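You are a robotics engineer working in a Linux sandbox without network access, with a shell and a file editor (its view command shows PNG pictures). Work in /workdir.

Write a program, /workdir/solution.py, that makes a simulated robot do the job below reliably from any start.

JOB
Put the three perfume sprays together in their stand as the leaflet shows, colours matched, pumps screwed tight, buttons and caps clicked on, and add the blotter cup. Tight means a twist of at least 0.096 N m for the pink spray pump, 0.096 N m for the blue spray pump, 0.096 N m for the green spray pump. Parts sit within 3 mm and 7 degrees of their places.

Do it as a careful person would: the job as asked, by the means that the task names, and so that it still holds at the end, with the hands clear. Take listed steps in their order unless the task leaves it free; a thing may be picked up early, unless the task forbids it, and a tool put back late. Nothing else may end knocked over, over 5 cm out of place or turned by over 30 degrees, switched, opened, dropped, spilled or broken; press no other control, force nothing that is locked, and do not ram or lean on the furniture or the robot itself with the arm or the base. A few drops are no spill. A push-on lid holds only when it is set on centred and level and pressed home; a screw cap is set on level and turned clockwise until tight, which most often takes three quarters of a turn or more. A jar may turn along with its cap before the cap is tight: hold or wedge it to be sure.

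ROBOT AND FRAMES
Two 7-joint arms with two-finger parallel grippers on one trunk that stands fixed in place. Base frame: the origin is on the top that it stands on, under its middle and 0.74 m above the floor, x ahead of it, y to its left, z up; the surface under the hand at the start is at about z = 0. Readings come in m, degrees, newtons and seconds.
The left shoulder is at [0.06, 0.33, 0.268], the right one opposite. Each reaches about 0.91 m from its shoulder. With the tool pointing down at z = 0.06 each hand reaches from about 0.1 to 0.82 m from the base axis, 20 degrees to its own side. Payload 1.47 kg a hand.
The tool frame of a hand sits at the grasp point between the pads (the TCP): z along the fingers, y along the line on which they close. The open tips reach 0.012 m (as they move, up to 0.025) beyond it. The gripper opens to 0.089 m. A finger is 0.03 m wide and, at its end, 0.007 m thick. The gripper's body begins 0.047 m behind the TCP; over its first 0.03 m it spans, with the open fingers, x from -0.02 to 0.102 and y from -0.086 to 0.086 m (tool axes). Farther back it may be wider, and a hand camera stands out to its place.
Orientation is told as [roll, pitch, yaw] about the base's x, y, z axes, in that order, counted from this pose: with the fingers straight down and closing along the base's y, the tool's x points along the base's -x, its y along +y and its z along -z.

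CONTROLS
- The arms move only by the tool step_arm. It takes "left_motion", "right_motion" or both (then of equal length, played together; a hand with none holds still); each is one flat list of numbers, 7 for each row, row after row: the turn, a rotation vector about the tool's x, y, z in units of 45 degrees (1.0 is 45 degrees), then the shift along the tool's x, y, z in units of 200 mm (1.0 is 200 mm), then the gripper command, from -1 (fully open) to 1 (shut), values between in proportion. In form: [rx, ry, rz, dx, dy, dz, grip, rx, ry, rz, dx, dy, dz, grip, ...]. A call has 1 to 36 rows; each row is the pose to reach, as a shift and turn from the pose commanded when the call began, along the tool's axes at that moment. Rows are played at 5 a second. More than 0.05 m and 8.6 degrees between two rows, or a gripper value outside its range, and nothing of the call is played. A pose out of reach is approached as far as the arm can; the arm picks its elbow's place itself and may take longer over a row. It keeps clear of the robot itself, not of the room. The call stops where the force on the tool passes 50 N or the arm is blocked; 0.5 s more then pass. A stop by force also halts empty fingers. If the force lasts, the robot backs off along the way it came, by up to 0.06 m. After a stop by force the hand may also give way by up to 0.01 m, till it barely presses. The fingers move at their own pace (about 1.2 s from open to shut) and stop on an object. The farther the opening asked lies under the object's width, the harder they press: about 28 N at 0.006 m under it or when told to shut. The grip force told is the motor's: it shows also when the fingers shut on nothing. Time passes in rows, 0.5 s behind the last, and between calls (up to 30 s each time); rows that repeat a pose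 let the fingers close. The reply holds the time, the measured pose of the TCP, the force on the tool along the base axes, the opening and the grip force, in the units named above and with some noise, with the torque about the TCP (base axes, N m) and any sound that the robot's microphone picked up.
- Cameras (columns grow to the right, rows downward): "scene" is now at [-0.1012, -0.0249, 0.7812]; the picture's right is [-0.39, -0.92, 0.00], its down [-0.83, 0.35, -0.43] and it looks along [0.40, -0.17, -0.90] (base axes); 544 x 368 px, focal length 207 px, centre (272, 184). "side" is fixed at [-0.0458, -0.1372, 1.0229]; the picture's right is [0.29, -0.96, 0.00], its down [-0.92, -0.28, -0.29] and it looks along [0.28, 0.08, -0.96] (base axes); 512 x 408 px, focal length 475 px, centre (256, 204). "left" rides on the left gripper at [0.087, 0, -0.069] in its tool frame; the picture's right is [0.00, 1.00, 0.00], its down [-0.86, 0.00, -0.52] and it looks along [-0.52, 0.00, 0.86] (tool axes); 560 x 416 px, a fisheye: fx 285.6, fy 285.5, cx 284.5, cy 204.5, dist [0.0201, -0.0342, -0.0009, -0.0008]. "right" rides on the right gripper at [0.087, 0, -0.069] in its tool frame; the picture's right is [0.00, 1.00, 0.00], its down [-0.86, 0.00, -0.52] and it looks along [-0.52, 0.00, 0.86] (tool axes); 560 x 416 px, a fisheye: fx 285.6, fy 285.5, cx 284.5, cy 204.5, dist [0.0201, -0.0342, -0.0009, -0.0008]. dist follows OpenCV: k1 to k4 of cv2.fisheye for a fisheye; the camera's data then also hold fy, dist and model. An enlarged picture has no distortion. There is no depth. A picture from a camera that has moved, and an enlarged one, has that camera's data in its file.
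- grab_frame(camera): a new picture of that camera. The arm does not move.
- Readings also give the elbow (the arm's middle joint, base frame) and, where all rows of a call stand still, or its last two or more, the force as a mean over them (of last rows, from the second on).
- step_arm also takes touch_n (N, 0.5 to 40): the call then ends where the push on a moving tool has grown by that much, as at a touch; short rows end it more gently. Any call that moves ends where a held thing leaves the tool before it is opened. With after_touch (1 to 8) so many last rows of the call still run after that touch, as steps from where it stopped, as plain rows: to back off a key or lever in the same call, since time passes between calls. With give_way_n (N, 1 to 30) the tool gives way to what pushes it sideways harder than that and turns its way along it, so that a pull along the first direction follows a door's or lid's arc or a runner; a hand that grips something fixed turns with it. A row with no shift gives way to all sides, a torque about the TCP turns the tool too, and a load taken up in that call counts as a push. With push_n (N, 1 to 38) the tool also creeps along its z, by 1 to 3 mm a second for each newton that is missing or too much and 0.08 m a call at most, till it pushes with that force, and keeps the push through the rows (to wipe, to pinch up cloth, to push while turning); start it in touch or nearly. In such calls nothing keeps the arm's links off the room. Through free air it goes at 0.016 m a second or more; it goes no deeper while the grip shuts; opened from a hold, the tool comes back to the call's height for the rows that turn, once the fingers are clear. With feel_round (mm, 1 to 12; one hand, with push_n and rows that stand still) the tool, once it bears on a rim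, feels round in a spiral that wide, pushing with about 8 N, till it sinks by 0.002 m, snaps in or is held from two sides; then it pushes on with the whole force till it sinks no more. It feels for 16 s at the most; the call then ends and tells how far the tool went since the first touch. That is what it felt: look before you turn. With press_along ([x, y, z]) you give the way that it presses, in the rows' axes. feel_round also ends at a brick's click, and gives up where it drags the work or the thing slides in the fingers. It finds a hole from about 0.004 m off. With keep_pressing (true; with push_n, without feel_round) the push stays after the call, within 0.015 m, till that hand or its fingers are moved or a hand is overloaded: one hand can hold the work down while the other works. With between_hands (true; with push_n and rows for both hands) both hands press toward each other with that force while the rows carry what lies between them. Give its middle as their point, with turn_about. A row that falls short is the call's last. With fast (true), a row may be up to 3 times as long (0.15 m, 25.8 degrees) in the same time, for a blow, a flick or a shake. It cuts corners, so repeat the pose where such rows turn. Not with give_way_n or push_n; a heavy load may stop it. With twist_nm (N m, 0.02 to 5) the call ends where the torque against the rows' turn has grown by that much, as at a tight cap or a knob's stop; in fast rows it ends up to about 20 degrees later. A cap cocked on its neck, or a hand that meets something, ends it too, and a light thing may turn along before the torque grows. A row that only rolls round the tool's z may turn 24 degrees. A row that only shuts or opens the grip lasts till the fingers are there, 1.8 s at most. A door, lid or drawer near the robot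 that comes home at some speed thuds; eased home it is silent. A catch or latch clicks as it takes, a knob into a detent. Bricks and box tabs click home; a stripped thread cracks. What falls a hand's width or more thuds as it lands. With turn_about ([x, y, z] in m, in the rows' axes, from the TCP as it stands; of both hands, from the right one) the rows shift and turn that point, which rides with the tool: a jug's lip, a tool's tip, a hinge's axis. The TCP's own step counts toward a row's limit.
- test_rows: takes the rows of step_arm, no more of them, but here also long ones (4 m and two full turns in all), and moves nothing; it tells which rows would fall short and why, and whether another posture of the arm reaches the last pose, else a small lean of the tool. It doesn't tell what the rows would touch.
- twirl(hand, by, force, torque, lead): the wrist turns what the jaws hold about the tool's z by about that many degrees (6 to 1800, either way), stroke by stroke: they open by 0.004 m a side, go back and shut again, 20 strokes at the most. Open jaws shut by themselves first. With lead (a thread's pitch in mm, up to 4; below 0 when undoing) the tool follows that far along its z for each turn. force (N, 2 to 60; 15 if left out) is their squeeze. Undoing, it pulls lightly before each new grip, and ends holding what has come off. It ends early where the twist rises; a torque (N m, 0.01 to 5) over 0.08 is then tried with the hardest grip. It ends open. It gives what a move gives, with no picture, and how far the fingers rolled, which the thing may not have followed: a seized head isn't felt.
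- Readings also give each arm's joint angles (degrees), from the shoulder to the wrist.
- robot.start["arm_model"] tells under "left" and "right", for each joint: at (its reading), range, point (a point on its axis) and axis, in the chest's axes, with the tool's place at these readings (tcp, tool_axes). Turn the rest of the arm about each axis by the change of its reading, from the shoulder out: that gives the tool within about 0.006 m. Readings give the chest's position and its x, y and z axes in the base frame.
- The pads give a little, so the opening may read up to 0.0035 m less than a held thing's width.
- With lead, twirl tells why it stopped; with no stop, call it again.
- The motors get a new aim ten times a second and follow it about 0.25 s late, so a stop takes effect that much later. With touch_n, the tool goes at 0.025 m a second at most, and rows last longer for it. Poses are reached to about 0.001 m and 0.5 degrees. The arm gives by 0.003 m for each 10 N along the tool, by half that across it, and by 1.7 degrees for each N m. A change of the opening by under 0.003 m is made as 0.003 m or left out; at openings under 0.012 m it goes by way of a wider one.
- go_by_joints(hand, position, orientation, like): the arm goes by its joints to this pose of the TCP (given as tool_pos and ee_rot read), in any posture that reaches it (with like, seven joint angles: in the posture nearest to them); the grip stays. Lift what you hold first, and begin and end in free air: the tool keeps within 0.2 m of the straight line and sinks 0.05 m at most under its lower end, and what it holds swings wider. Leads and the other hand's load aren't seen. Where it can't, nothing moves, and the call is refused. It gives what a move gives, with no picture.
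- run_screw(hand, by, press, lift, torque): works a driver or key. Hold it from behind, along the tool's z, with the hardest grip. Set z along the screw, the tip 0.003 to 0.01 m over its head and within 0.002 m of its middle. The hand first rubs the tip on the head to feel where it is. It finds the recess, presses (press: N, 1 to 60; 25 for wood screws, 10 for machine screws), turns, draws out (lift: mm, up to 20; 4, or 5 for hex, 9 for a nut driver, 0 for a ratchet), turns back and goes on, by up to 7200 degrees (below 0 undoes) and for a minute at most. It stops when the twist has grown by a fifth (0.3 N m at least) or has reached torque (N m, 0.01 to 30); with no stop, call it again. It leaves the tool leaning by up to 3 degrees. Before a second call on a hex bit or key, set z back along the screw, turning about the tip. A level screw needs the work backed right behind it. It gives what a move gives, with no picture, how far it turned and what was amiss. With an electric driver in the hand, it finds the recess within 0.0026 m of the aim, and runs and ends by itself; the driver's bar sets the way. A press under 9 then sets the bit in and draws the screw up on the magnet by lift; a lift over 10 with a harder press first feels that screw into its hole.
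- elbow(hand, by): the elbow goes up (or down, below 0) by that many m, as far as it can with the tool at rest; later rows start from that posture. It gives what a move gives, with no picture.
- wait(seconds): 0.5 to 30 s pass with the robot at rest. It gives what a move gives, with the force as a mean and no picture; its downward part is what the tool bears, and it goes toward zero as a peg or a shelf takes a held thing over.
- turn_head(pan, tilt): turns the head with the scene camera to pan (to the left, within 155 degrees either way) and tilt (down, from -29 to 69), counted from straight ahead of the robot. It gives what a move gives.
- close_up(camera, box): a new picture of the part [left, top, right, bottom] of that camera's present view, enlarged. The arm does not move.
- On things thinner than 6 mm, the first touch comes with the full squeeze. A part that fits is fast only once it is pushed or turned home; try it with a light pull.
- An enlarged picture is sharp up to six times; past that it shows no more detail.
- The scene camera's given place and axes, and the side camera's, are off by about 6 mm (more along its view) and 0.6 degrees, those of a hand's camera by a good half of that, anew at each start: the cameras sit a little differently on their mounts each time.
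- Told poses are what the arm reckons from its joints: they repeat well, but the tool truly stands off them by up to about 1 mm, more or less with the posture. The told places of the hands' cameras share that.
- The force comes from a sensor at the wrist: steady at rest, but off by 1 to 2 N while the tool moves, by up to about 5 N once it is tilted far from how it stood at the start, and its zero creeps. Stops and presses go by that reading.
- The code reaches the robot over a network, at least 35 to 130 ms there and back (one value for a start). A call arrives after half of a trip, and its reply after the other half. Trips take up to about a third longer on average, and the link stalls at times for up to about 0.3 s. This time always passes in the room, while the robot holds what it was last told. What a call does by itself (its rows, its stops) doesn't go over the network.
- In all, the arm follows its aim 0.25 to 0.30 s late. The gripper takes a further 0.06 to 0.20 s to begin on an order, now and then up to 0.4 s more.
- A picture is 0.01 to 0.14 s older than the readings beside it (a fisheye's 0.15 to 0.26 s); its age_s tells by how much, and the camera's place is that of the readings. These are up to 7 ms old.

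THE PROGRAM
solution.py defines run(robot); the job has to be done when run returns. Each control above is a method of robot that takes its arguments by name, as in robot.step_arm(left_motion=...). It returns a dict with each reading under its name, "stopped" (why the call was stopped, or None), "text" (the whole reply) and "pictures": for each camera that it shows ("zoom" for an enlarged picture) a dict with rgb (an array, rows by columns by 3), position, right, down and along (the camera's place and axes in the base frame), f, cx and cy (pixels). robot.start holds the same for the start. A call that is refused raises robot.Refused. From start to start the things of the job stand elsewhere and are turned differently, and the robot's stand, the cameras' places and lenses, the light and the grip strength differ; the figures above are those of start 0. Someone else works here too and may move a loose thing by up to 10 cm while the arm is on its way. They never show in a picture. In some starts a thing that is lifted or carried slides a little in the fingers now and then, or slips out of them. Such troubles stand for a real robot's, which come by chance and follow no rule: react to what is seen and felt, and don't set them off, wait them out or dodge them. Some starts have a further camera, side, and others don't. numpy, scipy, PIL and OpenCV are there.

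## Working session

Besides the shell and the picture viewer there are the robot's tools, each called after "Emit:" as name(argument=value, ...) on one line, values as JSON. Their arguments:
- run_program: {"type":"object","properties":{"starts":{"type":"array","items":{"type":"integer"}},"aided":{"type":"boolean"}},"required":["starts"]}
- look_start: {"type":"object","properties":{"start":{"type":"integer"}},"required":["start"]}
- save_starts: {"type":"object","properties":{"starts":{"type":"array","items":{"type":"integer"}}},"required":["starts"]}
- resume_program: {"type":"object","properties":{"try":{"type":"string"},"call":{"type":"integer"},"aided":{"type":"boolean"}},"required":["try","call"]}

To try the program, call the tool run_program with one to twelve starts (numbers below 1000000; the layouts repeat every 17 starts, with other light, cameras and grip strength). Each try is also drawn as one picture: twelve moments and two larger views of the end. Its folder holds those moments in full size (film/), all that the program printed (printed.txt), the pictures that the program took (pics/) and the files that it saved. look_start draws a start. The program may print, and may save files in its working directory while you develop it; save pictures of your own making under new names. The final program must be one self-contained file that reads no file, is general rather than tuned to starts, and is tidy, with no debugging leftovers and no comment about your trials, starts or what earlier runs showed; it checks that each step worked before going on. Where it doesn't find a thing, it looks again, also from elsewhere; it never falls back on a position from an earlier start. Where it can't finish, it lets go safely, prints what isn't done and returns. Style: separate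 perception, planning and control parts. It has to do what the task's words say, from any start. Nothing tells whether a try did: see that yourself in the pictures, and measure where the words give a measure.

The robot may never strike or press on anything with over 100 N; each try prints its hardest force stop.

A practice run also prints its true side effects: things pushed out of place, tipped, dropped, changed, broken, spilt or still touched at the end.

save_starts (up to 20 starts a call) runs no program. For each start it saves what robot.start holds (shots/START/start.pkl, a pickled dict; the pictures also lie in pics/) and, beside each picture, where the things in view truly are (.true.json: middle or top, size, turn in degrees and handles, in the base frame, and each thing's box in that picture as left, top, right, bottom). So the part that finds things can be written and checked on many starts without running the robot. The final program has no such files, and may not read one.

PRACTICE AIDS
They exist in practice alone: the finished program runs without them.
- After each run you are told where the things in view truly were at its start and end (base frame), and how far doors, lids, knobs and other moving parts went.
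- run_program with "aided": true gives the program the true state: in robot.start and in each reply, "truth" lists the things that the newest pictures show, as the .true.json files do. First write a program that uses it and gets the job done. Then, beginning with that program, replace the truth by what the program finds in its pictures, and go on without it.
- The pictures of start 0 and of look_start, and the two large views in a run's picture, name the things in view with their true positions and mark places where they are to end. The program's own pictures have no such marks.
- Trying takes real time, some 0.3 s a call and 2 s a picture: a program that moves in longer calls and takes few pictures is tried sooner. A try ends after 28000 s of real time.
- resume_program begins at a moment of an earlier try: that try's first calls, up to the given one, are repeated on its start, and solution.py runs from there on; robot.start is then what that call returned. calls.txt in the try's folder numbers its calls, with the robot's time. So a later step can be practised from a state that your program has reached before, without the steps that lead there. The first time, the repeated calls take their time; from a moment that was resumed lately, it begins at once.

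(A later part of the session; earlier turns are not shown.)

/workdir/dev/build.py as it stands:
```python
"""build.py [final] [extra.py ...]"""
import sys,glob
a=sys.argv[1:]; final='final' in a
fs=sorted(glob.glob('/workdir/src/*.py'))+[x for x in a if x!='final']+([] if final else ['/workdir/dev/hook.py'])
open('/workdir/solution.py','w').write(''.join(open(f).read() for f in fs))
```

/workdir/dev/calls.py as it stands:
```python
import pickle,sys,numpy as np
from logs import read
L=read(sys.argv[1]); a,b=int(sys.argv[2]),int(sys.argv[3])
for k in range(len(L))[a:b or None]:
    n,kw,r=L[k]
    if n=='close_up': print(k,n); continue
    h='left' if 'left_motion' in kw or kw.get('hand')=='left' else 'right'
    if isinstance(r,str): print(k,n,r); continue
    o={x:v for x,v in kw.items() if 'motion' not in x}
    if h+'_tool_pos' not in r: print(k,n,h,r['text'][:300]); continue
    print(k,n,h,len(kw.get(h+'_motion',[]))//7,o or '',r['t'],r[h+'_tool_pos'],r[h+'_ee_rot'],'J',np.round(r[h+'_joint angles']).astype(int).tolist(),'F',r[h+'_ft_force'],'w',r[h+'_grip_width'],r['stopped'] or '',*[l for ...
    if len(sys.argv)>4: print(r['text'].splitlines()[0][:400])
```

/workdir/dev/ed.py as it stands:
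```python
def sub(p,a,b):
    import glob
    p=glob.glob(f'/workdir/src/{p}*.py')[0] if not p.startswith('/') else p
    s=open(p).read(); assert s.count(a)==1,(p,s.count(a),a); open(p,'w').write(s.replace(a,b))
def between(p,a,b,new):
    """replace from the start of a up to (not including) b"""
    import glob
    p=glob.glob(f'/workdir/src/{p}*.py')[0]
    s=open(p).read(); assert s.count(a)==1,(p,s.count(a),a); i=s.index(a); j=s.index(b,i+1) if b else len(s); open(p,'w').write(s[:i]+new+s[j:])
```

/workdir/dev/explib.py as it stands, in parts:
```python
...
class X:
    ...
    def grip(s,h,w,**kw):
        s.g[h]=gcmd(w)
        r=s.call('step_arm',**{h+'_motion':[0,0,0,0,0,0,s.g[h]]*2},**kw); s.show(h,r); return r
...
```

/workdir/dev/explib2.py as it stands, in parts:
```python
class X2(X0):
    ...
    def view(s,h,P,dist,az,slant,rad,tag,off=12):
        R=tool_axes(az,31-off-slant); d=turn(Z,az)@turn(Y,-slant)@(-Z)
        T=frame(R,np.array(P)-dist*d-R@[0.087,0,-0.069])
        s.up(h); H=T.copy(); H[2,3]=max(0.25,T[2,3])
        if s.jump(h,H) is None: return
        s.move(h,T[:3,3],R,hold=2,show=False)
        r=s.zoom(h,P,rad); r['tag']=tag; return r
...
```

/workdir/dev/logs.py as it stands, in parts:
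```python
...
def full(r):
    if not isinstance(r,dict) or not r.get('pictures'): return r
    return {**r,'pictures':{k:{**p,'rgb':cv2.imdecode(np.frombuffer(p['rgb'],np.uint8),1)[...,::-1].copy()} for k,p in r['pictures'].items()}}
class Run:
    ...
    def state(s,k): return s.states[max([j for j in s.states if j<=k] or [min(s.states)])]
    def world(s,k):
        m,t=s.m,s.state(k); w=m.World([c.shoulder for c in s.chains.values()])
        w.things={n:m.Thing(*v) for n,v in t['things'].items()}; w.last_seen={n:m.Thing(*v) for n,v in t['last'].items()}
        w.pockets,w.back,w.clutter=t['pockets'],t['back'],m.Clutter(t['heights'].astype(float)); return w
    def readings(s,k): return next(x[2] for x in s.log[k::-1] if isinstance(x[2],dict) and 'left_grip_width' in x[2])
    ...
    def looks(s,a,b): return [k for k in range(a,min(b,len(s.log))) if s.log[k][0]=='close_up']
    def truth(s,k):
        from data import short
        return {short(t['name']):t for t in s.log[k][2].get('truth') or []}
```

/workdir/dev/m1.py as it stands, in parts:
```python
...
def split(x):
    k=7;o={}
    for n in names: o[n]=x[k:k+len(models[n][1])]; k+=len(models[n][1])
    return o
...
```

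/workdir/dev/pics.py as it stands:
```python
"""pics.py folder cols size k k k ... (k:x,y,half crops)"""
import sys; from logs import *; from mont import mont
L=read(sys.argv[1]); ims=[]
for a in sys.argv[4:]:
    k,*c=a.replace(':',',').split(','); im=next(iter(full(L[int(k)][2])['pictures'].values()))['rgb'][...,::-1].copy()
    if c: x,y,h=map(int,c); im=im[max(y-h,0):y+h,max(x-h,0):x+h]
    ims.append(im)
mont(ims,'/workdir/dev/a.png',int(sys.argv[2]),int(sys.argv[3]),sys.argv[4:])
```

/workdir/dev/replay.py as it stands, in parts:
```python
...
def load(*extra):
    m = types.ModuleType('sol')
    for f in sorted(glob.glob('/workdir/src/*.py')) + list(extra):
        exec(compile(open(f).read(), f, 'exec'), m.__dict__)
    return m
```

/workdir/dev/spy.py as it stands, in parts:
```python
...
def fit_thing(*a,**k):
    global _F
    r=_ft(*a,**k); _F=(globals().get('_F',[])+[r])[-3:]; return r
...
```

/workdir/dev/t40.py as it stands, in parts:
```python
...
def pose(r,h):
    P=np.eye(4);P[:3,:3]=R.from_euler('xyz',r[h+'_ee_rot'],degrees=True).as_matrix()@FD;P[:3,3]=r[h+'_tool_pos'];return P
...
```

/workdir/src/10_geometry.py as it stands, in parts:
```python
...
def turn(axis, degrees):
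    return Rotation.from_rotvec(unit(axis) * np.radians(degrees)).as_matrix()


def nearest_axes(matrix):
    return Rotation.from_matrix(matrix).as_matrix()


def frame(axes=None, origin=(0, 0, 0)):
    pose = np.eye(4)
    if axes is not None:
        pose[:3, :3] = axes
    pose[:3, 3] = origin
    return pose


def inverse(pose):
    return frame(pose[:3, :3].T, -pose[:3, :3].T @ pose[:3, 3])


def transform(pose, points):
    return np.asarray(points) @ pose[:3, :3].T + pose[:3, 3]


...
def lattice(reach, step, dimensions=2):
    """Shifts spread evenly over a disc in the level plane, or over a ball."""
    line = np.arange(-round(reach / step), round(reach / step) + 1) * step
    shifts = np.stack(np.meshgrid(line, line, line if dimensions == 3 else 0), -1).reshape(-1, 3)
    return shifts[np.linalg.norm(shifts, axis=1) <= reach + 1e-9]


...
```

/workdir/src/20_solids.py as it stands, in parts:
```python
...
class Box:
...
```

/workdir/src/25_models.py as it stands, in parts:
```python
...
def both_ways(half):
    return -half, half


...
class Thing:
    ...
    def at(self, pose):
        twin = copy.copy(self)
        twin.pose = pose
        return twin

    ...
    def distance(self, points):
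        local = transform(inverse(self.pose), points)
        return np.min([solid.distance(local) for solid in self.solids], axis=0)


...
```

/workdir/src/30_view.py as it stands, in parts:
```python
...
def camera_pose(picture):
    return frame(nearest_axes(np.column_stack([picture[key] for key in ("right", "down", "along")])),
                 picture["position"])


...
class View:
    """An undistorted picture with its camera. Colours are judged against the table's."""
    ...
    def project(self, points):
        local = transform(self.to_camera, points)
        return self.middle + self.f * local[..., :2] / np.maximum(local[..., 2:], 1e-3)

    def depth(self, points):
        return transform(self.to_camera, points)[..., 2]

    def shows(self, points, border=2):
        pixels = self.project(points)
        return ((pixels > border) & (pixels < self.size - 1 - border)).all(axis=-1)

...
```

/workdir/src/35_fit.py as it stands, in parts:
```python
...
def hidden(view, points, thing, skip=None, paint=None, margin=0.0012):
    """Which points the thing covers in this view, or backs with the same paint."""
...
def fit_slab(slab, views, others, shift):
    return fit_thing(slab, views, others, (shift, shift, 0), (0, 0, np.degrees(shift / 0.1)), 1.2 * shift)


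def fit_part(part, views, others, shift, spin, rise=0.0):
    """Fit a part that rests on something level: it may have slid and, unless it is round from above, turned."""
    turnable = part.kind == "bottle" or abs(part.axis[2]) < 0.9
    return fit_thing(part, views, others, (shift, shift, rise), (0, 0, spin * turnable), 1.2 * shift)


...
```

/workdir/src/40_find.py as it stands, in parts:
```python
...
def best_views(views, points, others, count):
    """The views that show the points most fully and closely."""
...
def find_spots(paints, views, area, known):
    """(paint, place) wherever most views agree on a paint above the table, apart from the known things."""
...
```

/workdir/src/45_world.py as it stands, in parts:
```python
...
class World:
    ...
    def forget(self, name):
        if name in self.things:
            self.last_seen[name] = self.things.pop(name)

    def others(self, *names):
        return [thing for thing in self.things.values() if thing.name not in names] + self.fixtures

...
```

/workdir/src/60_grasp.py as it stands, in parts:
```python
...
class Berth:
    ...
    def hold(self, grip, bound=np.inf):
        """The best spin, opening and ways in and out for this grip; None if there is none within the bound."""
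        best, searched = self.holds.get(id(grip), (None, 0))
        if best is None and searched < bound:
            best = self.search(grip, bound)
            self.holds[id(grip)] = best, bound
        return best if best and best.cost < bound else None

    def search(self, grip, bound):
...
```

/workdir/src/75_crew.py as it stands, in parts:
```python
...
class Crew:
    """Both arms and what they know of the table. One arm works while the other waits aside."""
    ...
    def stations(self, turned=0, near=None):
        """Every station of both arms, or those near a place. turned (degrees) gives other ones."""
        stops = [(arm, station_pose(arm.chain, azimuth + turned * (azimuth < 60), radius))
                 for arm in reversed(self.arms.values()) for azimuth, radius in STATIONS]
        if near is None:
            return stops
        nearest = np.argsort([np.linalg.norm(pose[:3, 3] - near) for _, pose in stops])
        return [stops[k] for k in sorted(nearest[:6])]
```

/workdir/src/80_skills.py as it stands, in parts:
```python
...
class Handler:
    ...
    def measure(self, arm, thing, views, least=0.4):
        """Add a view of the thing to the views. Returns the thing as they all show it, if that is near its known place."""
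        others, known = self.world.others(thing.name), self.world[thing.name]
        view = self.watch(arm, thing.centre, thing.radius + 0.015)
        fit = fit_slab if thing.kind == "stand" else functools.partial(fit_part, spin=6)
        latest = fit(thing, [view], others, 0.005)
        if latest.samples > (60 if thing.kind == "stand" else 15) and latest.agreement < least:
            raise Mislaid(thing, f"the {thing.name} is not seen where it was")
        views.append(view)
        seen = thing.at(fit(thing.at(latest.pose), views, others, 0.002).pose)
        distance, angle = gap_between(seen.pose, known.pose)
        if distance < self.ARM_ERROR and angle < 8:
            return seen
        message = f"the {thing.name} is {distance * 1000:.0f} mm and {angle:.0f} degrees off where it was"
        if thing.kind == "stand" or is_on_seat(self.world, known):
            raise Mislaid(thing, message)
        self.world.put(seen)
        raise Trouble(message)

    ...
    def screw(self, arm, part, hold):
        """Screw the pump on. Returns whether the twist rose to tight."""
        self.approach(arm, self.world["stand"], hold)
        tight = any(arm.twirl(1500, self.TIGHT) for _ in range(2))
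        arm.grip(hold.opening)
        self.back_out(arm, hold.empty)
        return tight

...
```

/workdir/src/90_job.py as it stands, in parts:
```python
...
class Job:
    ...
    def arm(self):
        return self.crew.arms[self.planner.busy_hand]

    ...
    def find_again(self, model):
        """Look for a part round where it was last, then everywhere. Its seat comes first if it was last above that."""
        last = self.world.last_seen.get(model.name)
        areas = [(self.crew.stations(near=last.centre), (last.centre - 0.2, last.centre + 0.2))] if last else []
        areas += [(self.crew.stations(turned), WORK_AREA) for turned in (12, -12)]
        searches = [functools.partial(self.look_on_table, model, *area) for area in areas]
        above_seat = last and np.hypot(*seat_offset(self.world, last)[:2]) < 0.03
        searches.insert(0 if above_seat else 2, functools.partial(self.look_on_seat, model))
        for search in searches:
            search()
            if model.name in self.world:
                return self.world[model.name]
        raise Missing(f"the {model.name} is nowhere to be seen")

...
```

```bash
cd /workdir && export PYTHONPATH=dev:$PYTHONPATH OMP_NUM_THREADS=1; cat dev/replay.py | head -20; cat > dev/t52.py <<'E'
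"""collect stand measurements -> dev/stand_*.pkl (jpeg kept)"""
import sys,glob,re,pickle
from logs import *
out=[]
for d in sorted(sum([glob.glob(f'runs/{a}_start*') for a in sys.argv[1:]],[])):
    try: R=Run(d)
    except Exception as e: print(d,e); continue
    m=R.m; name=None; grp=0; last=-9
    for l in open(d+'/dev.txt'):
        g=re.search(r'(PLAN|VISIT) (\w+ ?\w*) (left|right)',l)
        if g: name=g[2]; what=g[1]
        g=re.match(r'\[(\d+)\]\s+(meas stand|Trouble: the stand)',l)
        if g:
            k=int(g[1])
            if R.log[k][0]!='close_up': continue
            T={}
            for j in R.looks(k-12,k+1): T.update(R.truth(j))
            if 'stand' not in T: continue
            grp+=k-last>3; last=k
            s=R.state(k); hand=R.log[k][1]['camera']
            out.append(dict(d=d,k=k,grp=(d,grp),name=name,what=what,pic=R.log[k][2],hand=hand,arm=s['arms'][hand][:3],opening=R.readings(k)[hand+'_grip_width'],things=s['things'],pockets=s['pockets'],done=s['done'],T=T,sh=[c.shoulder for c in R.chains.values()]))
print(len(out)); pickle.dump(out,open('dev/stand.pkl','wb'))
E
python3 dev/t52.py 042 047 048 049 051; ls -la dev/stand.pkl
```

```text
"""Replay robot: feeds a run's log.pkl to a (changed) program, as long as the calls match."""
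import pickle, sys, glob, importlib.util, types
class End(BaseException): pass
class Replay:
    class Refused(Exception): pass
    def __init__(s, folder, stop=None, loose=False):
        s.loose = loose
        s.log = pickle.load(open(f'{folder}/log.pkl', 'rb')); s.start = s.log[0][2]; s.k = 0; s.stop = stop
    def __getattr__(s, name):
        def call(**kw):
            s.k += 1
            if s.k >= len(s.log) or s.k == s.stop: raise End(f'end at {s.k}')
            n, k, r = s.log[s.k]
            if name == 'close_up' and s.loose:
                j = s.k
                while j > 0 and s.log[j - 1][0] == 'close_up': j -= 1
                near = []
                while j < len(s.log) and s.log[j][0] == 'close_up': near.append(j); j += 1
                if not near: s.k -= 1; return s.last
                s.k = near[-1] - 1
314
-rw-r--r-- 1 agent agent 26144827 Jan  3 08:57 dev/stand.pkl
```

```bash
cd /workdir && export PYTHONPATH=dev:$PYTHONPATH OMP_NUM_THREADS=1; cat > dev/t53.py <<'E'
import sys,pickle,itertools
from logs import *; from replay import load
m=load(); D=pickle.load(open('dev/stand.pkl','rb'))
def setup(e):
    w=m.World(e['sh']); w.things={n:m.Thing(*v) for n,v in e['things'].items()}; w.pockets=e['pockets']
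    if e['what']=='PLAN': w.forget(e['name'])
    pic=full(e['pic'])['pictures']['zoom']; mount,told,tone=e['arm']
    v=m.View(pic,e['hand'],m.camera_pose(pic)@m.inverse(m.frame(m.nearest_axes(told[:3,:3]),told[:3,3])),mount,e['opening'],tone)
    t=e['T'].get(e['name'])
    if e['what']=='PLAN' and t:
        h=m.Thing(*e['things'][e['name']][:2]); v.blockers.append(h.at(m.frame(w['stand'].pose[:3,:3],np.array(t['centre'])-h.middle)))
    return w,v
def err(e,w,pose):
    col=e['name'].split()[0]; x=w.pockets.get(col,m.CUP_POCKET); t=e['T']['stand']; ax=m.turn(m.Z,t['yaw'])[:,0]; ax=ax*np.sign(ax@w['stand'].pose[:3,0])
    return ((m.transform(pose,(x,0,0))-(np.array(t['centre'])+x*ax))@w['stand'].pose[:3,:3])[:2]*1000
def A(e,w,vs,seen):
    o=w.others('stand'); f=m.fit_slab(seen,[vs[-1]],o,0.005); return seen.at(m.fit_slab(seen.at(f.pose),vs,o,0.002).pose),f
def evaluate(F,show=1.8):
  E=[]
  for g,es in itertools.groupby(D,key=lambda e:e['grp']):
    vs=[];seen=None
    for e in es:
        w,v=setup(e); vs.append(v); seen,f=F(e,w,vs,seen or w['stand'])
    r=err(e,w,seen.pose); E.append(r); eye=m.transform(m.inverse(w['stand'].pose),v.eye)
    if np.hypot(*r)>show: print(e['d'][5:],e['k'],e['name'],e['what'],r.round(1),'prior',err(e,w,w['stand'].pose).round(1),f'{f.agreement:.2f}/{f.samples}','eye',eye.round(3))
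  E=np.array(E); print(len(E),'rms',np.sqrt((E**2).mean(0)).round(2),'p95',np.percentile(np.abs(E),95,axis=0).round(2),'max',np.abs(E).max(0).round(2)); return E
if __name__=='__main__': evaluate(A)
E
time python3 dev/t53.py
```

```text
042_start28 798 cup PLAN [-0.2  2.2] prior [0.5 1.4] 0.96/62 eye [0.176 0.047 0.158]
042_start29 254 pink bottle PLAN [-1.9  0.1] prior [-0.6 -0.1] 0.63/83 eye [-0.181  0.003  0.151]Traceback (most recent call last):
  File "/workdir/dev/t53.py", line 27, in <module>
    if __name__=='__main__': evaluate(A)
                             ~~~~~~~~^^^
  File "/workdir/dev/t53.py", line 23, in evaluate
    w,v=setup(e); vs.append(v); seen,f=F(e,w,vs,seen or w['stand'])
        ~~~~~^^^
  File "/workdir/dev/t53.py", line 11, in setup
    h=m.Thing(*e['things'][e['name']][:2]); v.blockers.append(h.at(m.frame(w['stand'].pose[:3,:3],np.array(t['centre'])-h.middle)))
               ~~~~~~~~~~~^^^^^^^^^^^
KeyError: 'pink pump'

real	0m35.152s
user	0m38.127s
sys	0m1.247s
```

```bash
cd /workdir && export PYTHONPATH=dev:$PYTHONPATH OMP_NUM_THREADS=1; sed -i "s/h=m.Thing(\*e\['things'\]\[e\['name'\]\]\[:2\])/h=m.Thing(*e['name'].split()[::-1])/" dev/t53.py; time python3 dev/t53.py
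```

```text
042_start28 798 cup PLAN [-0.2  2.2] prior [0.5 1.4] 0.96/62 eye [0.176 0.047 0.158]
042_start29 254 pink bottle PLAN [-1.9  0.1] prior [-0.6 -0.1] 0.63/83 eye [-0.181  0.003  0.151]
049_start41 511 green pump PLAN [2.  0.4] prior [0.3 0. ] 0.97/114 eye [-0.03   0.108  0.147]
051_start102 355 pink pump PLAN [-3.6 -1.1] prior [ 0.3 -1.3] 0.85/66 eye [-0.159  0.108  0.155]
051_start102 374 pink pump VISIT [-4.6 -0.5] prior [ 0.3 -1.3] 0.95/115 eye [-0.171  0.042  0.222]
051_start102 444 pink pump VISIT [-5.  -0.2] prior [ 0.3 -1.1] 0.89/117 eye [-0.177 -0.024  0.229]
151 rms [0.88 0.51] p95 [1.23 0.96] max [5.04 2.2 ]
real	1m18.455s
user	1m25.124s
sys	0m2.955s
```

```bash
cd /workdir && export PYTHONPATH=dev:$PYTHONPATH OMP_NUM_THREADS=1; cat > dev/t54.py <<'E'
from t53 import *
vo=m.visible_outline
def voB(view,thing,others):
    for paint,p,n in vo(view,thing,others):
        if thing.kind=='stand' and paint=='white':
            side=((view.project(p-m.STAND_TOP*m.Z)-view.project(p))*n).sum(1)*view.depth(p)/view.f
            k=(side<0.0005)|(side>0.009); p,n=p[k],n[k]
        if len(p): yield paint,p,n
def Dd(e,w,vs,seen):
    if len(vs)==1:
        s=list(seen.solids)
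        for c,x in w.pockets.items():
            if c+' bottle' in e['done']: s.append(m.Box((x-.0179,x+.0179),m.both_ways(.0119),(m.STAND_TOP,m.POCKET_FLOOR+m.BOTTLE_SHOULDER),c,.0015))
        seen=m.Thing('stand',None,seen.pose,s)
    o=w.others('stand',*[n for n in e['done'] if 'bottle' in n]); f=m.fit_slab(seen,[vs[-1]],o,0.005); return seen.at(m.fit_slab(seen.at(f.pose),vs,o,0.002).pose),f
if 'B' in sys.argv[1]: m.visible_outline=voB
evaluate(Dd if 'D' in sys.argv[1] else A,1.5)
E
python3 dev/t54.py B > dev/oB.txt & python3 dev/t54.py BD > dev/oBD.txt; wait; python3 dev/t54.py D > dev/oD.txt; tail -n 20 dev/oB.txt dev/oBD.txt dev/oD.txt
```

```text
==> dev/oB.txt <==
042_start28 798 cup PLAN [0.5 2.2] prior [0.5 1.4] 1.00/4 eye [0.176 0.047 0.158]
042_start29 254 pink bottle PLAN [-1.9  0.1] prior [-0.6 -0.1] 0.63/83 eye [-0.181  0.003  0.151]
042_start34 342 pink pump PLAN [ 2.1 -0.2] prior [ 0.8 -0.8] 0.99/44 eye [-0.155  0.107  0.153]
047_start19 427 pink pump PLAN [1.9 0.4] prior [ 0.1 -0.6] 1.00/97 eye [-0.13   0.011  0.24 ]
047_start20 372 pink pump PLAN [-2.4  0.4] prior [-1.   0.1] 0.99/46 eye [-0.155  0.107  0.152]
047_start20 862 cup PLAN [-1.  -1.2] prior [-1.  -1.3] 1.00/5 eye [0.172 0.043 0.151]
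049_start33 449 pink pump PLAN [ 0.9 -1.7] prior [-0.2 -0.7] 0.99/46 eye [-0.154  0.107  0.158]
049_start41 354 pink pump PLAN [3.7 0.9] prior [0.3 0.2] 0.98/41 eye [-0.154  0.107  0.146]
049_start41 440 blue pump PLAN [1.4 0.6] prior [0.3 0.1] 0.98/105 eye [-0.092  0.107  0.146]
049_start41 511 green pump PLAN [2.  0.4] prior [0.3 0. ] 0.97/114 eye [-0.03   0.108  0.147]
051_start101 353 pink pump PLAN [ 1.8 -0.7] prior [ 0.4 -0.4] 0.99/42 eye [-0.158  0.106  0.156]
051_start102 355 pink pump PLAN [ 1.3 -1.2] prior [ 0.3 -1.3] 0.98/43 eye [-0.159  0.108  0.155]
051_start102 444 pink pump VISIT [ 1.5 -0.2] prior [ 0.3 -1.1] 1.00/88 eye [-0.177 -0.024  0.229]
051_start103 373 pink pump VISIT [2.6 0.1] prior [-0.4 -0.4] 1.00/8 eye [-0.156  0.06   0.172]
051_start104 394 pink pump PLAN [ 1.6 -1. ] prior [-0.4 -0. ] 0.96/72 eye [-0.157  0.112  0.151]
151 rms [0.83 0.53] p95 [1.67 0.98] max [3.66 2.2 ]

==> dev/oBD.txt <==
042_start29 254 pink bottle PLAN [-1.9  0.1] prior [-0.6 -0.1] 0.63/83 eye [-0.181  0.003  0.151]
042_start29 449 blue pump PLAN [0.3 4.1] prior [-0.6 -0.4] 0.59/51 eye [ 0.026 -0.03   0.229]
042_start29 525 green pump PLAN [-0.4 -1.7] prior [-0.6 -0.6] 0.66/100 eye [ 0.049 -0.059  0.232]
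042_start29 845 cup PLAN [-0.9 -2. ] prior [-0.6 -0.9] 0.59/47 eye [0.17  0.073 0.128]
047_start19 688 green pump PLAN [-2.7  0.6] prior [ 0.1 -0.7] 0.89/140 eye [0.067 0.008 0.241]
047_start20 862 cup PLAN [-1.  -1.5] prior [-1.  -1.3] 1.00/5 eye [0.172 0.043 0.151]
047_start35 471 green pump PLAN [-0.2 -2. ] prior [-0.1 -0. ] 0.82/61 eye [ 0.011 -0.062  0.24 ]
048_start27 534 green pump PLAN [-0.5  3.4] prior [0.  0.1] 0.74/59 eye [0.028 0.087 0.214]
048_start31 305 green bottle PLAN [1.7 0.1] prior [-0.1 -0.2] 0.84/176 eye [-0.056 -0.     0.155]
049_start24 875 cup PLAN [ 2.1 -0.1] prior [-0.5 -0.2] 1.00/6 eye [0.171 0.041 0.161]
049_start32 454 green pump PLAN [-0.9  2.5] prior [-0.7  0.1] 0.83/58 eye [0.017 0.063 0.236]
049_start33 449 pink pump PLAN [ 0.1 -1.6] prior [-0.2 -0.7] 0.78/133 eye [-0.154  0.107  0.158]
049_start41 354 pink pump PLAN [1.5 0.9] prior [0.3 0.2] 0.75/130 eye [-0.154  0.107  0.146]
049_start41 511 green pump PLAN [1.7 0.3] prior [0.3 0. ] 0.88/222 eye [-0.03   0.108  0.147]
051_start101 370 pink pump VISIT [-1.7 -0.1] prior [ 0.4 -0.4] 0.64/77 eye [-0.168  0.039  0.168]
051_start102 374 pink pump VISIT [-1.9 -0.6] prior [ 0.3 -1.3] 0.69/119 eye [-0.171  0.042  0.222]
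051_start103 271 blue bottle PLAN [-2.9  0.1] prior [-0.4 -0.3] 0.94/100 eye [ 0.057 -0.004  0.155]
051_start103 373 pink pump VISIT [-0.7  2.3] prior [-0.4 -0.4] 0.61/69 eye [-0.156  0.06   0.172]
051_start104 411 pink pump VISIT [-2.2 -0.1] prior [-0.4 -0. ] 0.60/64 eye [-0.171  0.046  0.167]
151 rms [0.8  0.77] p95 [1.69 1.61] max [2.9  4.12]

==> dev/oD.txt <==
042_start28 798 cup PLAN [-0.2  2.2] prior [0.5 1.4] 0.96/62 eye [0.176 0.047 0.158]
042_start29 254 pink bottle PLAN [-1.9  0.1] prior [-0.6 -0.1] 0.63/83 eye [-0.181  0.003  0.151]
042_start29 449 blue pump PLAN [0.3 4.1] prior [-0.6 -0.4] 0.59/51 eye [ 0.026 -0.03   0.229]
042_start29 525 green pump PLAN [-0.4 -1.7] prior [-0.6 -0.6] 0.69/111 eye [ 0.049 -0.059  0.232]
047_start19 688 green pump PLAN [-2.7  0.6] prior [ 0.1 -0.7] 0.89/140 eye [0.067 0.008 0.241]
047_start35 471 green pump PLAN [-0.2 -2. ] prior [-0.1 -0. ] 0.82/61 eye [ 0.011 -0.062  0.24 ]
048_start27 534 green pump PLAN [-0.5  3.4] prior [0.  0.1] 0.74/59 eye [0.028 0.087 0.214]
048_start31 305 green bottle PLAN [1.7 0.1] prior [-0.1 -0.2] 0.84/176 eye [-0.056 -0.     0.155]
049_start32 454 green pump PLAN [-0.9  2.5] prior [-0.7  0.1] 0.83/58 eye [0.017 0.063 0.236]
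049_start33 449 pink pump PLAN [ 0.1 -1.6] prior [-0.2 -0.7] 0.78/153 eye [-0.154  0.107  0.158]
049_start41 511 green pump PLAN [1.7 0.3] prior [0.3 0. ] 0.88/222 eye [-0.03   0.108  0.147]
051_start102 374 pink pump VISIT [-1.9 -0.5] prior [ 0.3 -1.3] 0.72/199 eye [-0.171  0.042  0.222]
051_start103 271 blue bottle PLAN [-2.9  0.1] prior [-0.4 -0.3] 0.94/100 eye [ 0.057 -0.004  0.155]
151 rms [0.72 0.73] p95 [1.27 1.14] max [2.9  4.12]
```

```bash
cd /workdir && export PYTHONPATH=dev:$PYTHONPATH OMP_NUM_THREADS=1; cat > dev/t55.py <<'E'
from t53 import *
S=float(sys.argv[1]); RE=float(sys.argv[2])
AG=[]
def N(e,w,vs,seen):
    o=w.others('stand'); k=w['stand']
    f=m.fit_thing(k,vs,o,(S,S,0),(0,0,np.degrees(S/0.1)),RE); AG.append(f.agreement); return k.at(f.pose),f
evaluate(N,1.5); print(np.sort(AG)[:12].round(2))
E
python3 dev/t55.py 0.002 0.0024 > dev/oB.txt & python3 dev/t55.py 0.0005 0.0024 > dev/oBD.txt; wait; tail -n 20 dev/oB.txt dev/oBD.txt
```

```text
==> dev/oB.txt <==
042_start28 798 cup PLAN [-0.2  2.2] prior [0.5 1.4] 0.98/141 eye [0.176 0.047 0.158]
042_start29 254 pink bottle PLAN [-1.8  0.1] prior [-0.6 -0.1] 0.65/160 eye [-0.181  0.003  0.151]
049_start33 449 pink pump PLAN [ 0.2 -1.7] prior [-0.2 -0.7] 0.97/186 eye [-0.154  0.107  0.158]
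049_start41 440 blue pump PLAN [1.4 0.6] prior [0.3 0.1] 0.97/228 eye [-0.092  0.107  0.146]
049_start41 511 green pump PLAN [2.  0.4] prior [0.3 0. ] 0.97/228 eye [-0.03   0.108  0.147]
151 rms [0.59 0.51] p95 [1.14 0.95] max [1.97 2.2 ]
[0.   0.   0.65 0.66 0.81 0.81 0.83 0.86 0.88 0.89 0.9  0.91]

==> dev/oBD.txt <==
042_start28 798 cup PLAN [-0.1  2.2] prior [0.5 1.4] 0.98/141 eye [0.176 0.047 0.158]
049_start33 449 pink pump PLAN [ 0.2 -1.7] prior [-0.2 -0.7] 0.97/186 eye [-0.154  0.107  0.158]
049_start41 511 green pump PLAN [1.8 0.3] prior [0.3 0. ] 0.97/229 eye [-0.03   0.108  0.147]
151 rms [0.56 0.5 ] p95 [1.12 0.94] max [1.83 2.2 ]
[0.   0.   0.64 0.66 0.81 0.81 0.82 0.86 0.88 0.89 0.91 0.91]
```

```bash
cd /workdir && export PYTHONPATH=dev:$PYTHONPATH OMP_NUM_THREADS=1; sed 's/m.fit_slab(seen,\[vs\[-1\]\],o,0.005)/m.fit_slab(seen,[vs[-1]],o,0.002)/' dev/t53.py > dev/t56.py; python3 dev/t56.py; sed -n '/^\[7[2-6][0-9]\]/p;/^\[88[0-9]\]/p' runs/051_start103/dev.txt | cut -c1-200;  python3 dev/ovl.py 051_start103:746:cup "051_start101:576:pink pump" "051_start102:763:green pump"; python3 dev/pics.py 051_start103 4 420 746; cp dev/a.png dev/b.png; python3 dev/pics.py 051_start101 4 420 576 582
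```

```text
042_start28 798 cup PLAN [-0.2  2.2] prior [0.5 1.4] 0.96/62 eye [0.176 0.047 0.158]
042_start29 254 pink bottle PLAN [-1.9  0.1] prior [-0.6 -0.1] 0.63/83 eye [-0.181  0.003  0.151]
049_start41 511 green pump PLAN [2.  0.4] prior [0.3 0. ] 0.97/114 eye [-0.03   0.108  0.147]
151 rms [0.6  0.51] p95 [1.14 0.96] max [1.98 2.2 ]
[722]   push 42.0 21.2 over floor 0.4 snap
[725]   insp green cap 1.00 0.99 0.98 [-0.0,-0.0,1.1] err [-0.2,0.4,0.3]
[725] PLAN cup left 1.8 fam0/30 w34 u-5 v-1 to[ 0.325 -0.238  0.012] | c1.1 tilt30 cam-150 o48 e1 l1 | c0.7 tilt30 cam30 o48 e1 l1 t None
[731]   VETO [True, False] row 18: the arm is stretched; short by 0.042 m and 7.0 degrees; anothe
[731]   UNWIND left left hand would fall short: row 18, 19, 20, 21, 22, 23, 24, 25 (row 18: the arm is stretched; short by 0.042 m and 7.0 d
[736]   VETO [False, True] row 14: the arm is stretched; short by 0.164 m and 40.0 degrees; anoth
[736] PLAN cup left 2.5 fam0/30 w34 u-5 v-1 to[ 0.325 -0.238  0.012] | c0.9 tilt30 cam-150 o48 e1 l1 | c1.5 tilt30 cam45 o48 e1 l1 t None
[738]   VETO [False, True] row 14: the arm is stretched; short by 0.159 m and 38.0 degrees; anoth
[738]   UNWIND left left hand would fall short: row 14, 15, 16, 17, 18, 19, 20, 21, 22, 23, 24, 25, 26, 27, 28, 29, 30, 31, 32 (row 14: the 
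[738] PLAN cup left 2.6 fam0/30 w34 u-5 v-1 to[ 0.325 -0.238  0.012] | c0.9 tilt30 cam-150 o48 e1 l1 | c1.6 tilt30 cam15 o48 e1 l1 t None
[744]   meas cup a0.00/0 [-0.0,0.6,-0.5]
[746] Trouble: the cup is not seen where it was.
[748]   UNWIND left left hand would fall short: row 2, 3, 4, 5, 6, 7 (row 2: the arm is stretched; short by 0.063 m and 0.0 degrees; another
[887] REFOUND cup [ 0.186 -0.392  0.041] [-0. -0.  1.] ([0.186, -0.393, 0.042], 0)
[887] PLAN cup right 3.2 fam0/-30 w34 u5 v-1 to[ 0.325 -0.238  0.012] | c1.9 tilt30 cam-30 o48 e1 l1 | c1.2 tilt30 cam-30 o48 e1 l1 t None
```

View /workdir/dev/b.png

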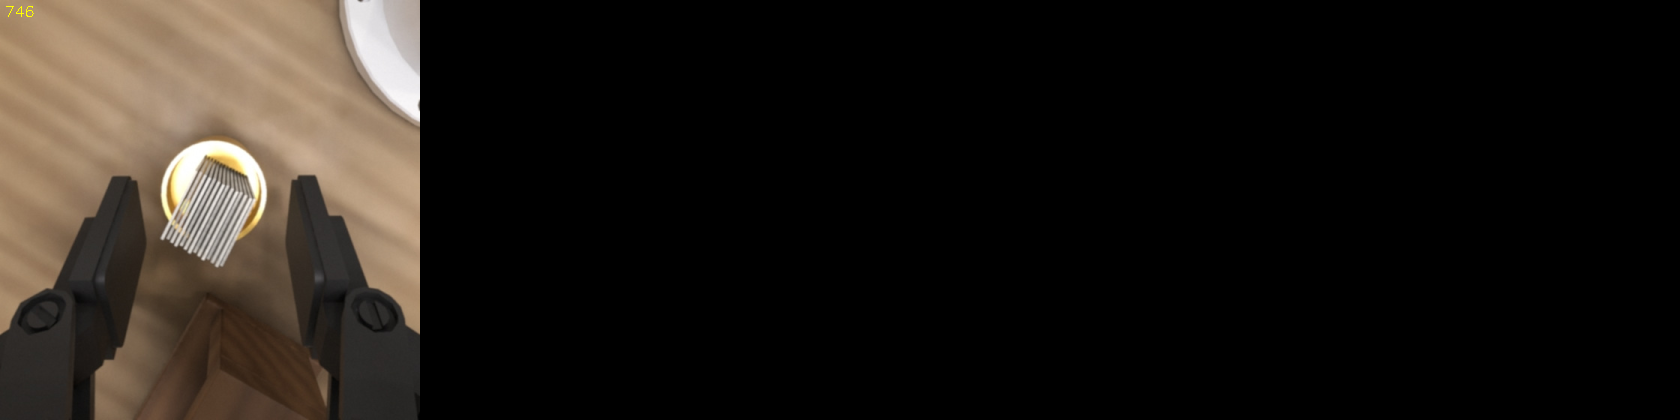

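View /workdir/dev/a.png

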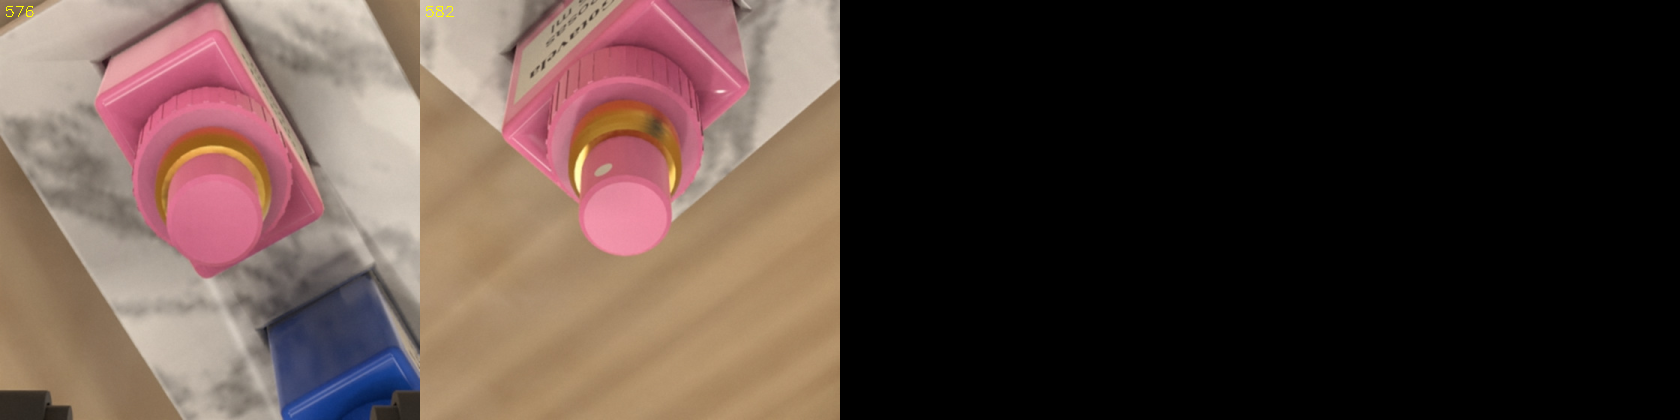

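```bash
cd /workdir && export PYTHONPATH=dev:$PYTHONPATH OMP_NUM_THREADS=1; python3 - <<'E'
from ed import *
sub('80','''        fit = fit_slab if thing.kind == "stand" else functools.partial(fit_part, spin=6)
        latest = fit(thing, [view], others, 0.005)
''','''        # The stand's search is kept short, lest it take the foot of a brightly lit side for the top's edge.
        fit, reach = (fit_slab, 0.002) if thing.kind == "stand" else (functools.partial(fit_part, spin=6), 0.005)
        latest = fit(thing, [view], others, reach)
''')
sub('80','for _ in range(2))\n        arm.grip(hold.opening)','for _ in range(3))\n        arm.grip(hold.opening)')
E
python3 dev/calls.py 051_start103 746 888 | awk '{printf "%s:%s%s ", $1, substr($2,1,2), substr($3,1,1)} END {print ""}'
```

```text
746:cl 747:stl 748:tel 749:stl 750:stl 751:gol 752:tel 753:stl 754:gol 755:gor 756:ter 757:str 758:str 759:str 760:cl 761:ter 762:str 763:cl 764:ter 765:str 766:cl 767:ter 768:str 769:cl 770:ter 771:str 772:cl 773:ter 774:str 775:cl 776:ter 777:str 778:cl 779:cl 780:cl 781:ter 782:str 783:cl 784:cl 785:cl 786:ter 787:str 788:cl 789:cl 790:ter 791:str 792:cl 793:cl 794:cl 795:cl 796:ter 797:str 798:cl 799:ter 800:str 801:cl 802:ter 803:str 804:cl 805:ter 806:str 807:cl 808:ter 809:str 810:cl 811:ter 812:str 813:cl 814:ter 815:str 816:cl 817:ter 818:str 819:cl 820:ter 821:str 822:gor 823:gol 824:tel 825:stl 826:stl 827:stl 828:cl 829:tel 830:stl 831:cl 832:tel 833:stl 834:cl 835:tel 836:stl 837:cl 838:tel 839:stl 840:cl 841:tel 842:stl 843:cl 844:tel 845:stl 846:cl 847:tel 848:stl 849:stl 850:cl 851:tel 852:stl 853:cl 854:cl 855:tel 856:stl 857:stl 858:gol 859:gor 860:ter 861:str 862:cl 863:cl 864:cl 865:cl 866:cl 867:ter 868:str 869:cl 870:cl 871:cl 872:cl 873:cl 874:ter 875:str 876:cl 877:cl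 878:ter 879:str 880:cl 881:cl 882:ter 883:str 884:cl 885:cl 886:cl 887:cl 
```

```bash
cd /workdir && export PYTHONPATH=dev:$PYTHONPATH OMP_NUM_THREADS=1; python3 dev/pics.py 051_start103 6 280 760 763 766 769 772 775 778 779 780 783 784 785 788 789 792 793 794 795; cat > dev/t57.py <<'E'
from logs import *
R=Run('051_start103'); m=R.m; W=R.world(746); cup=W['cup']; W.forget('cup')
views=[R.view(k) for k in (760,763,766,769,772,775)]
spots=m.find_spots(['gold'],views,(cup.centre-.2,cup.centre+.2),W.others()); print(cup.centre,spots)
for k in R.looks(776,803):
    v=R.view(k); 
    if v.shows(cup.centre): f=m.fit_part(cup,[v],W.others(),0.002,0); print(k,v.project(cup.centre).round(),f.agreement,f.samples)
E
python3 dev/t57.py
```

```text
[ 0.18572564 -0.39245443  0.0415    ] [('gold', array([ 0.30567435, -0.53336041,  0.        ])), ('gold', array([ 0.371862  , -0.53436352,  0.        ])), ('gold', array([ 0.30440985, -0.49182285,  0.        ])), ('gold', array([ 0.18920863, -0.38693062,  0.        ]))]
795 [288. 308.] 0.9657170215177392 52
801 [348. 371.] 0.0 0
```

View /workdir/dev/a.png

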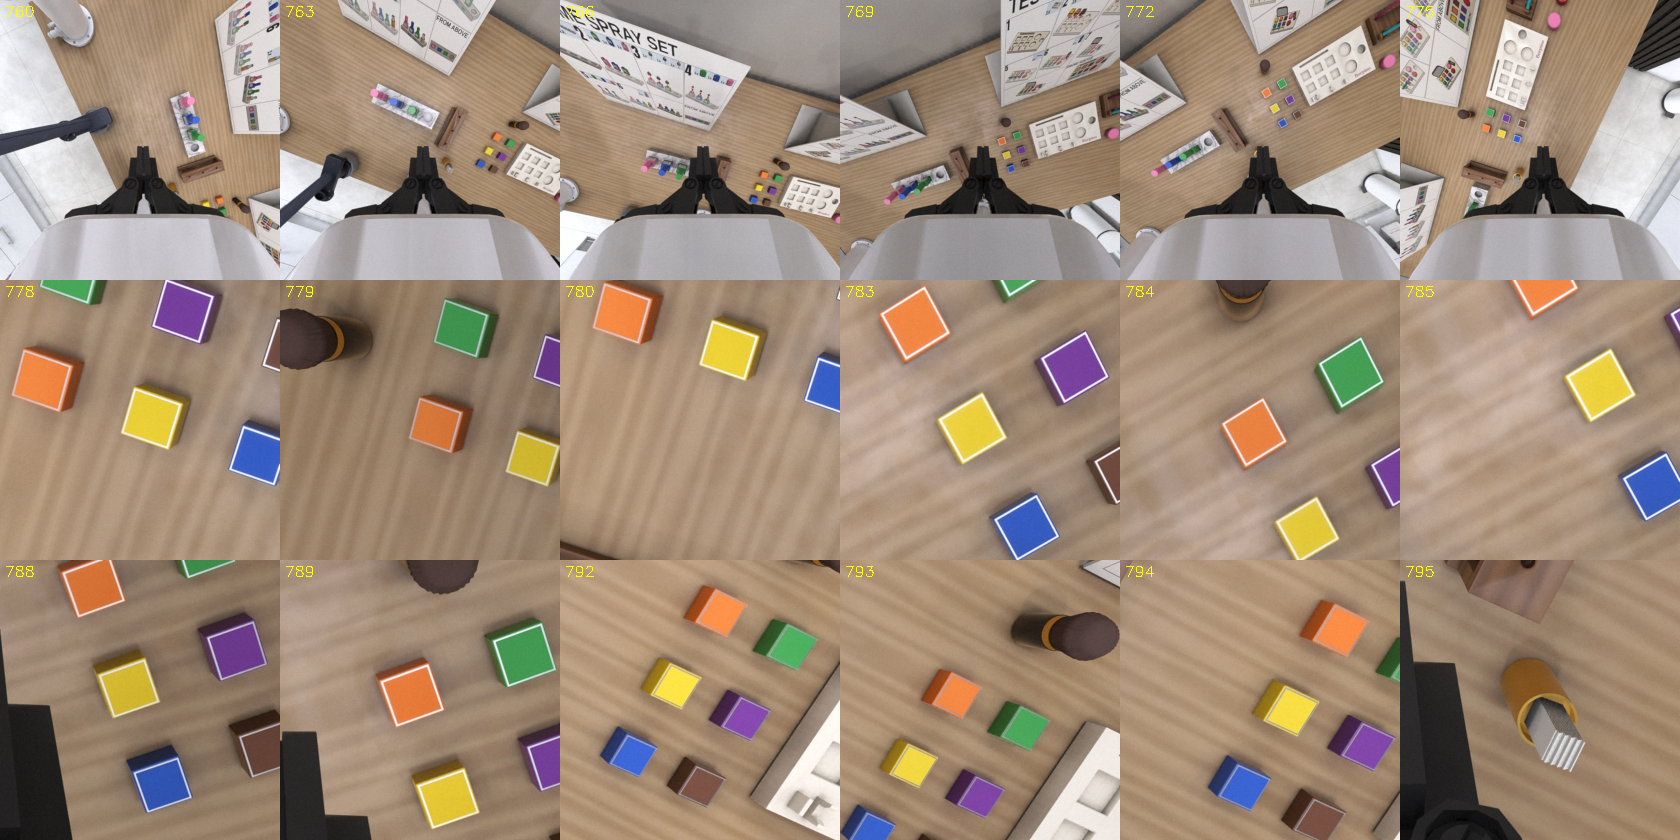

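```bash
cd /workdir && export PYTHONPATH=dev:$PYTHONPATH OMP_NUM_THREADS=1; python3 - <<'E'
from ed import *
sub('75','''        """Every station of both arms, or those near a place. turned (degrees) gives other ones."""''','''        """Every station of both arms, or those with the best view near a place. turned (degrees) gives other ones."""''')
sub('75','''        nearest = np.argsort([np.linalg.norm(pose[:3, 3] - near) for _, pose in stops])
        return [stops[k] for k in sorted(nearest[:6])]
''','''        previews = [View(arm.lens, arm.hand, pose, arm.mount, 0.0, None) for arm, pose in stops]
        best = best_views(previews, near * (1, 1, 0) + lattice(0.06, 0.03), self.world.fixtures, 6)
        return [stop for stop, preview in zip(stops, previews) if preview in best]
''')
sub('90','for turned in (12, -12)]','for turned in (12, -12, 0)]')
E
python3 dev/build.py dev/spy.py; cat > dev/t58.py <<'E'
from logs import *
R=Run('051_start103'); m=R.m; W=R.world(746)
class Rb: start=R.start
C=m.Crew(Rb); wide=full(R.log[760][2])['pictures']['zoom']
for mode in ('near',12):
  print(mode)
  for x in np.arange(0.55,-0.01,-0.05):
    row=''
    for y in np.arange(0.65,-0.66,-0.05):
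        p=np.array([x,y,0.01])
        if min(f.distance(p) for f in W.fixtures)<0.01: row+='  #'; continue
        st=C.stations(near=p) if mode=='near' else C.stations(mode); n=0
        for arm,pose in st:
            v=m.View(wide,arm.hand,pose,arm.mount,0.0,None); b=p+m.lattice(.012,.012,3)+.01*m.Z
            n+=v.shows(b).all() and not any(m.hidden(v,b,o).any() for o in W.fixtures+v.blockers)
        row+=f'{n:3d}'
    print(f'{x:.2f}',row)
E
python3 dev/t58.py
```

```text
near
0.55   3  3  4  5  6  6  6  6  6  6  6  6  6  6  6  6  6  6  6  6  6  6  6  5  4  3  3
0.50   3  6  6  6  6  6  6  6  6  6  6  6  6  6  6  6  6  6  6  6  6  6  6  6  6  5  3
0.45   6  6  6  6  6  6  6  6  6  6  6  6  6  6  6  6  6  6  6  6  6  6  6  6  6  6  5
0.40   6  6  6  6  6  6  6  6  6  6  6  6  6  6  6  6  6  6  6  6  6  6  6  6  6  6  6
0.35   6  6  6  6  6  6  6  6  6  6  6  6  6  6  6  6  6  6  6  6  6  6  6  6  6  6  6
0.30   5  6  6  6  6  5  6  6  6  6  6  6  6  6  6  6  6  6  6  6  6  5  6  6  6  6  6
0.25   5  5  5  4  3  4  5  5  4  6  6  6  6  6  6  6  6  5  4  5  5  4  3  4  5  5  5
0.20   4  4  4  3  3  2  4  3  3  6  6  6  6  6  6  6  6  4  3  3  4  2  3  3  4  4  4
0.15   4  4  4  2  2  1  1  1  1  5  6  6  6  6  6  6  6  4  1  1  1  1  2  2  4  4  4
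0.10   4  4  1  1  1  0  #  #  1  4  5  6  6  6  6  6  5  3  1  #  #  0  1  1  2  4  4
0.05   4  3  2  1  1  #  #  #  1  3  6  6  5  #  5  6  6  3  2  #  #  #  1  1  2  3  4
-0.00   3  3  2  2  0  0  #  #  2  4  6  5  #  #  #  6  5  3  2  #  #  0  1  2  2  3  3
12
0.55   7  7  7  7  7  8  8  8  8 10 10 11 12 12 13 12 10 10  8  8  8  8  7  7  7  7  7
0.50   7  7  7  7  7  8  8  8  8 10 11 12 12 12 12 12 11 10  8  8  8  8  7  7  7  7  7
0.45   7  7  7  7  7  8  8  7  8 11 12 13 13 12 13 13 12 11  8  7  8  8  7  7  7  7  7
0.40   7  7  7  7  7  8  7  7  8 12 13 13 12 12 12 13 13 12  8  7  7  8  7  7  7  7  7
0.35   7  7  7  6  7  7  7  7 11 12 13 12 12 12 12 12 13 12 11  7  7  7  7  6  7  7  7
0.30   7  7  7  6  5  5  6 10  9 10 11 11 12 12 12 11 11 10 10 10  6  5  5  6  7  7  7
0.25   6  7  7  5  4  5  5  6  6  7 10 11 10 11 10 11  9  7  6  7  7  6  4  5  7  7  6
0.20   5  5  4  3  3  4  4  4  6  7  8  9 10 10 10  9  7  7  5  4  5  3  3  3  4  5  5
0.15   5  5  4  2  1  1  1  3  3  6  6  7  9  8  9  7  6  6  3  2  1  1  1  2  4  5  5
0.10   4  4  3  2  0  0  #  #  3  5  6  7  7  6  7  7  6  5  3  #  #  0  0  2  4  4  4
0.05   4  4  2  1  1  #  #  #  3  4  5  5  4  #  5  5  5  4  3  #  #  #  1  1  2  4  4
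-0.00   4  3  2  2  1  0  #  #  2  4  5  4  #  #  #  4  5  4  3  #  #  0  1  2  2  3  4
```

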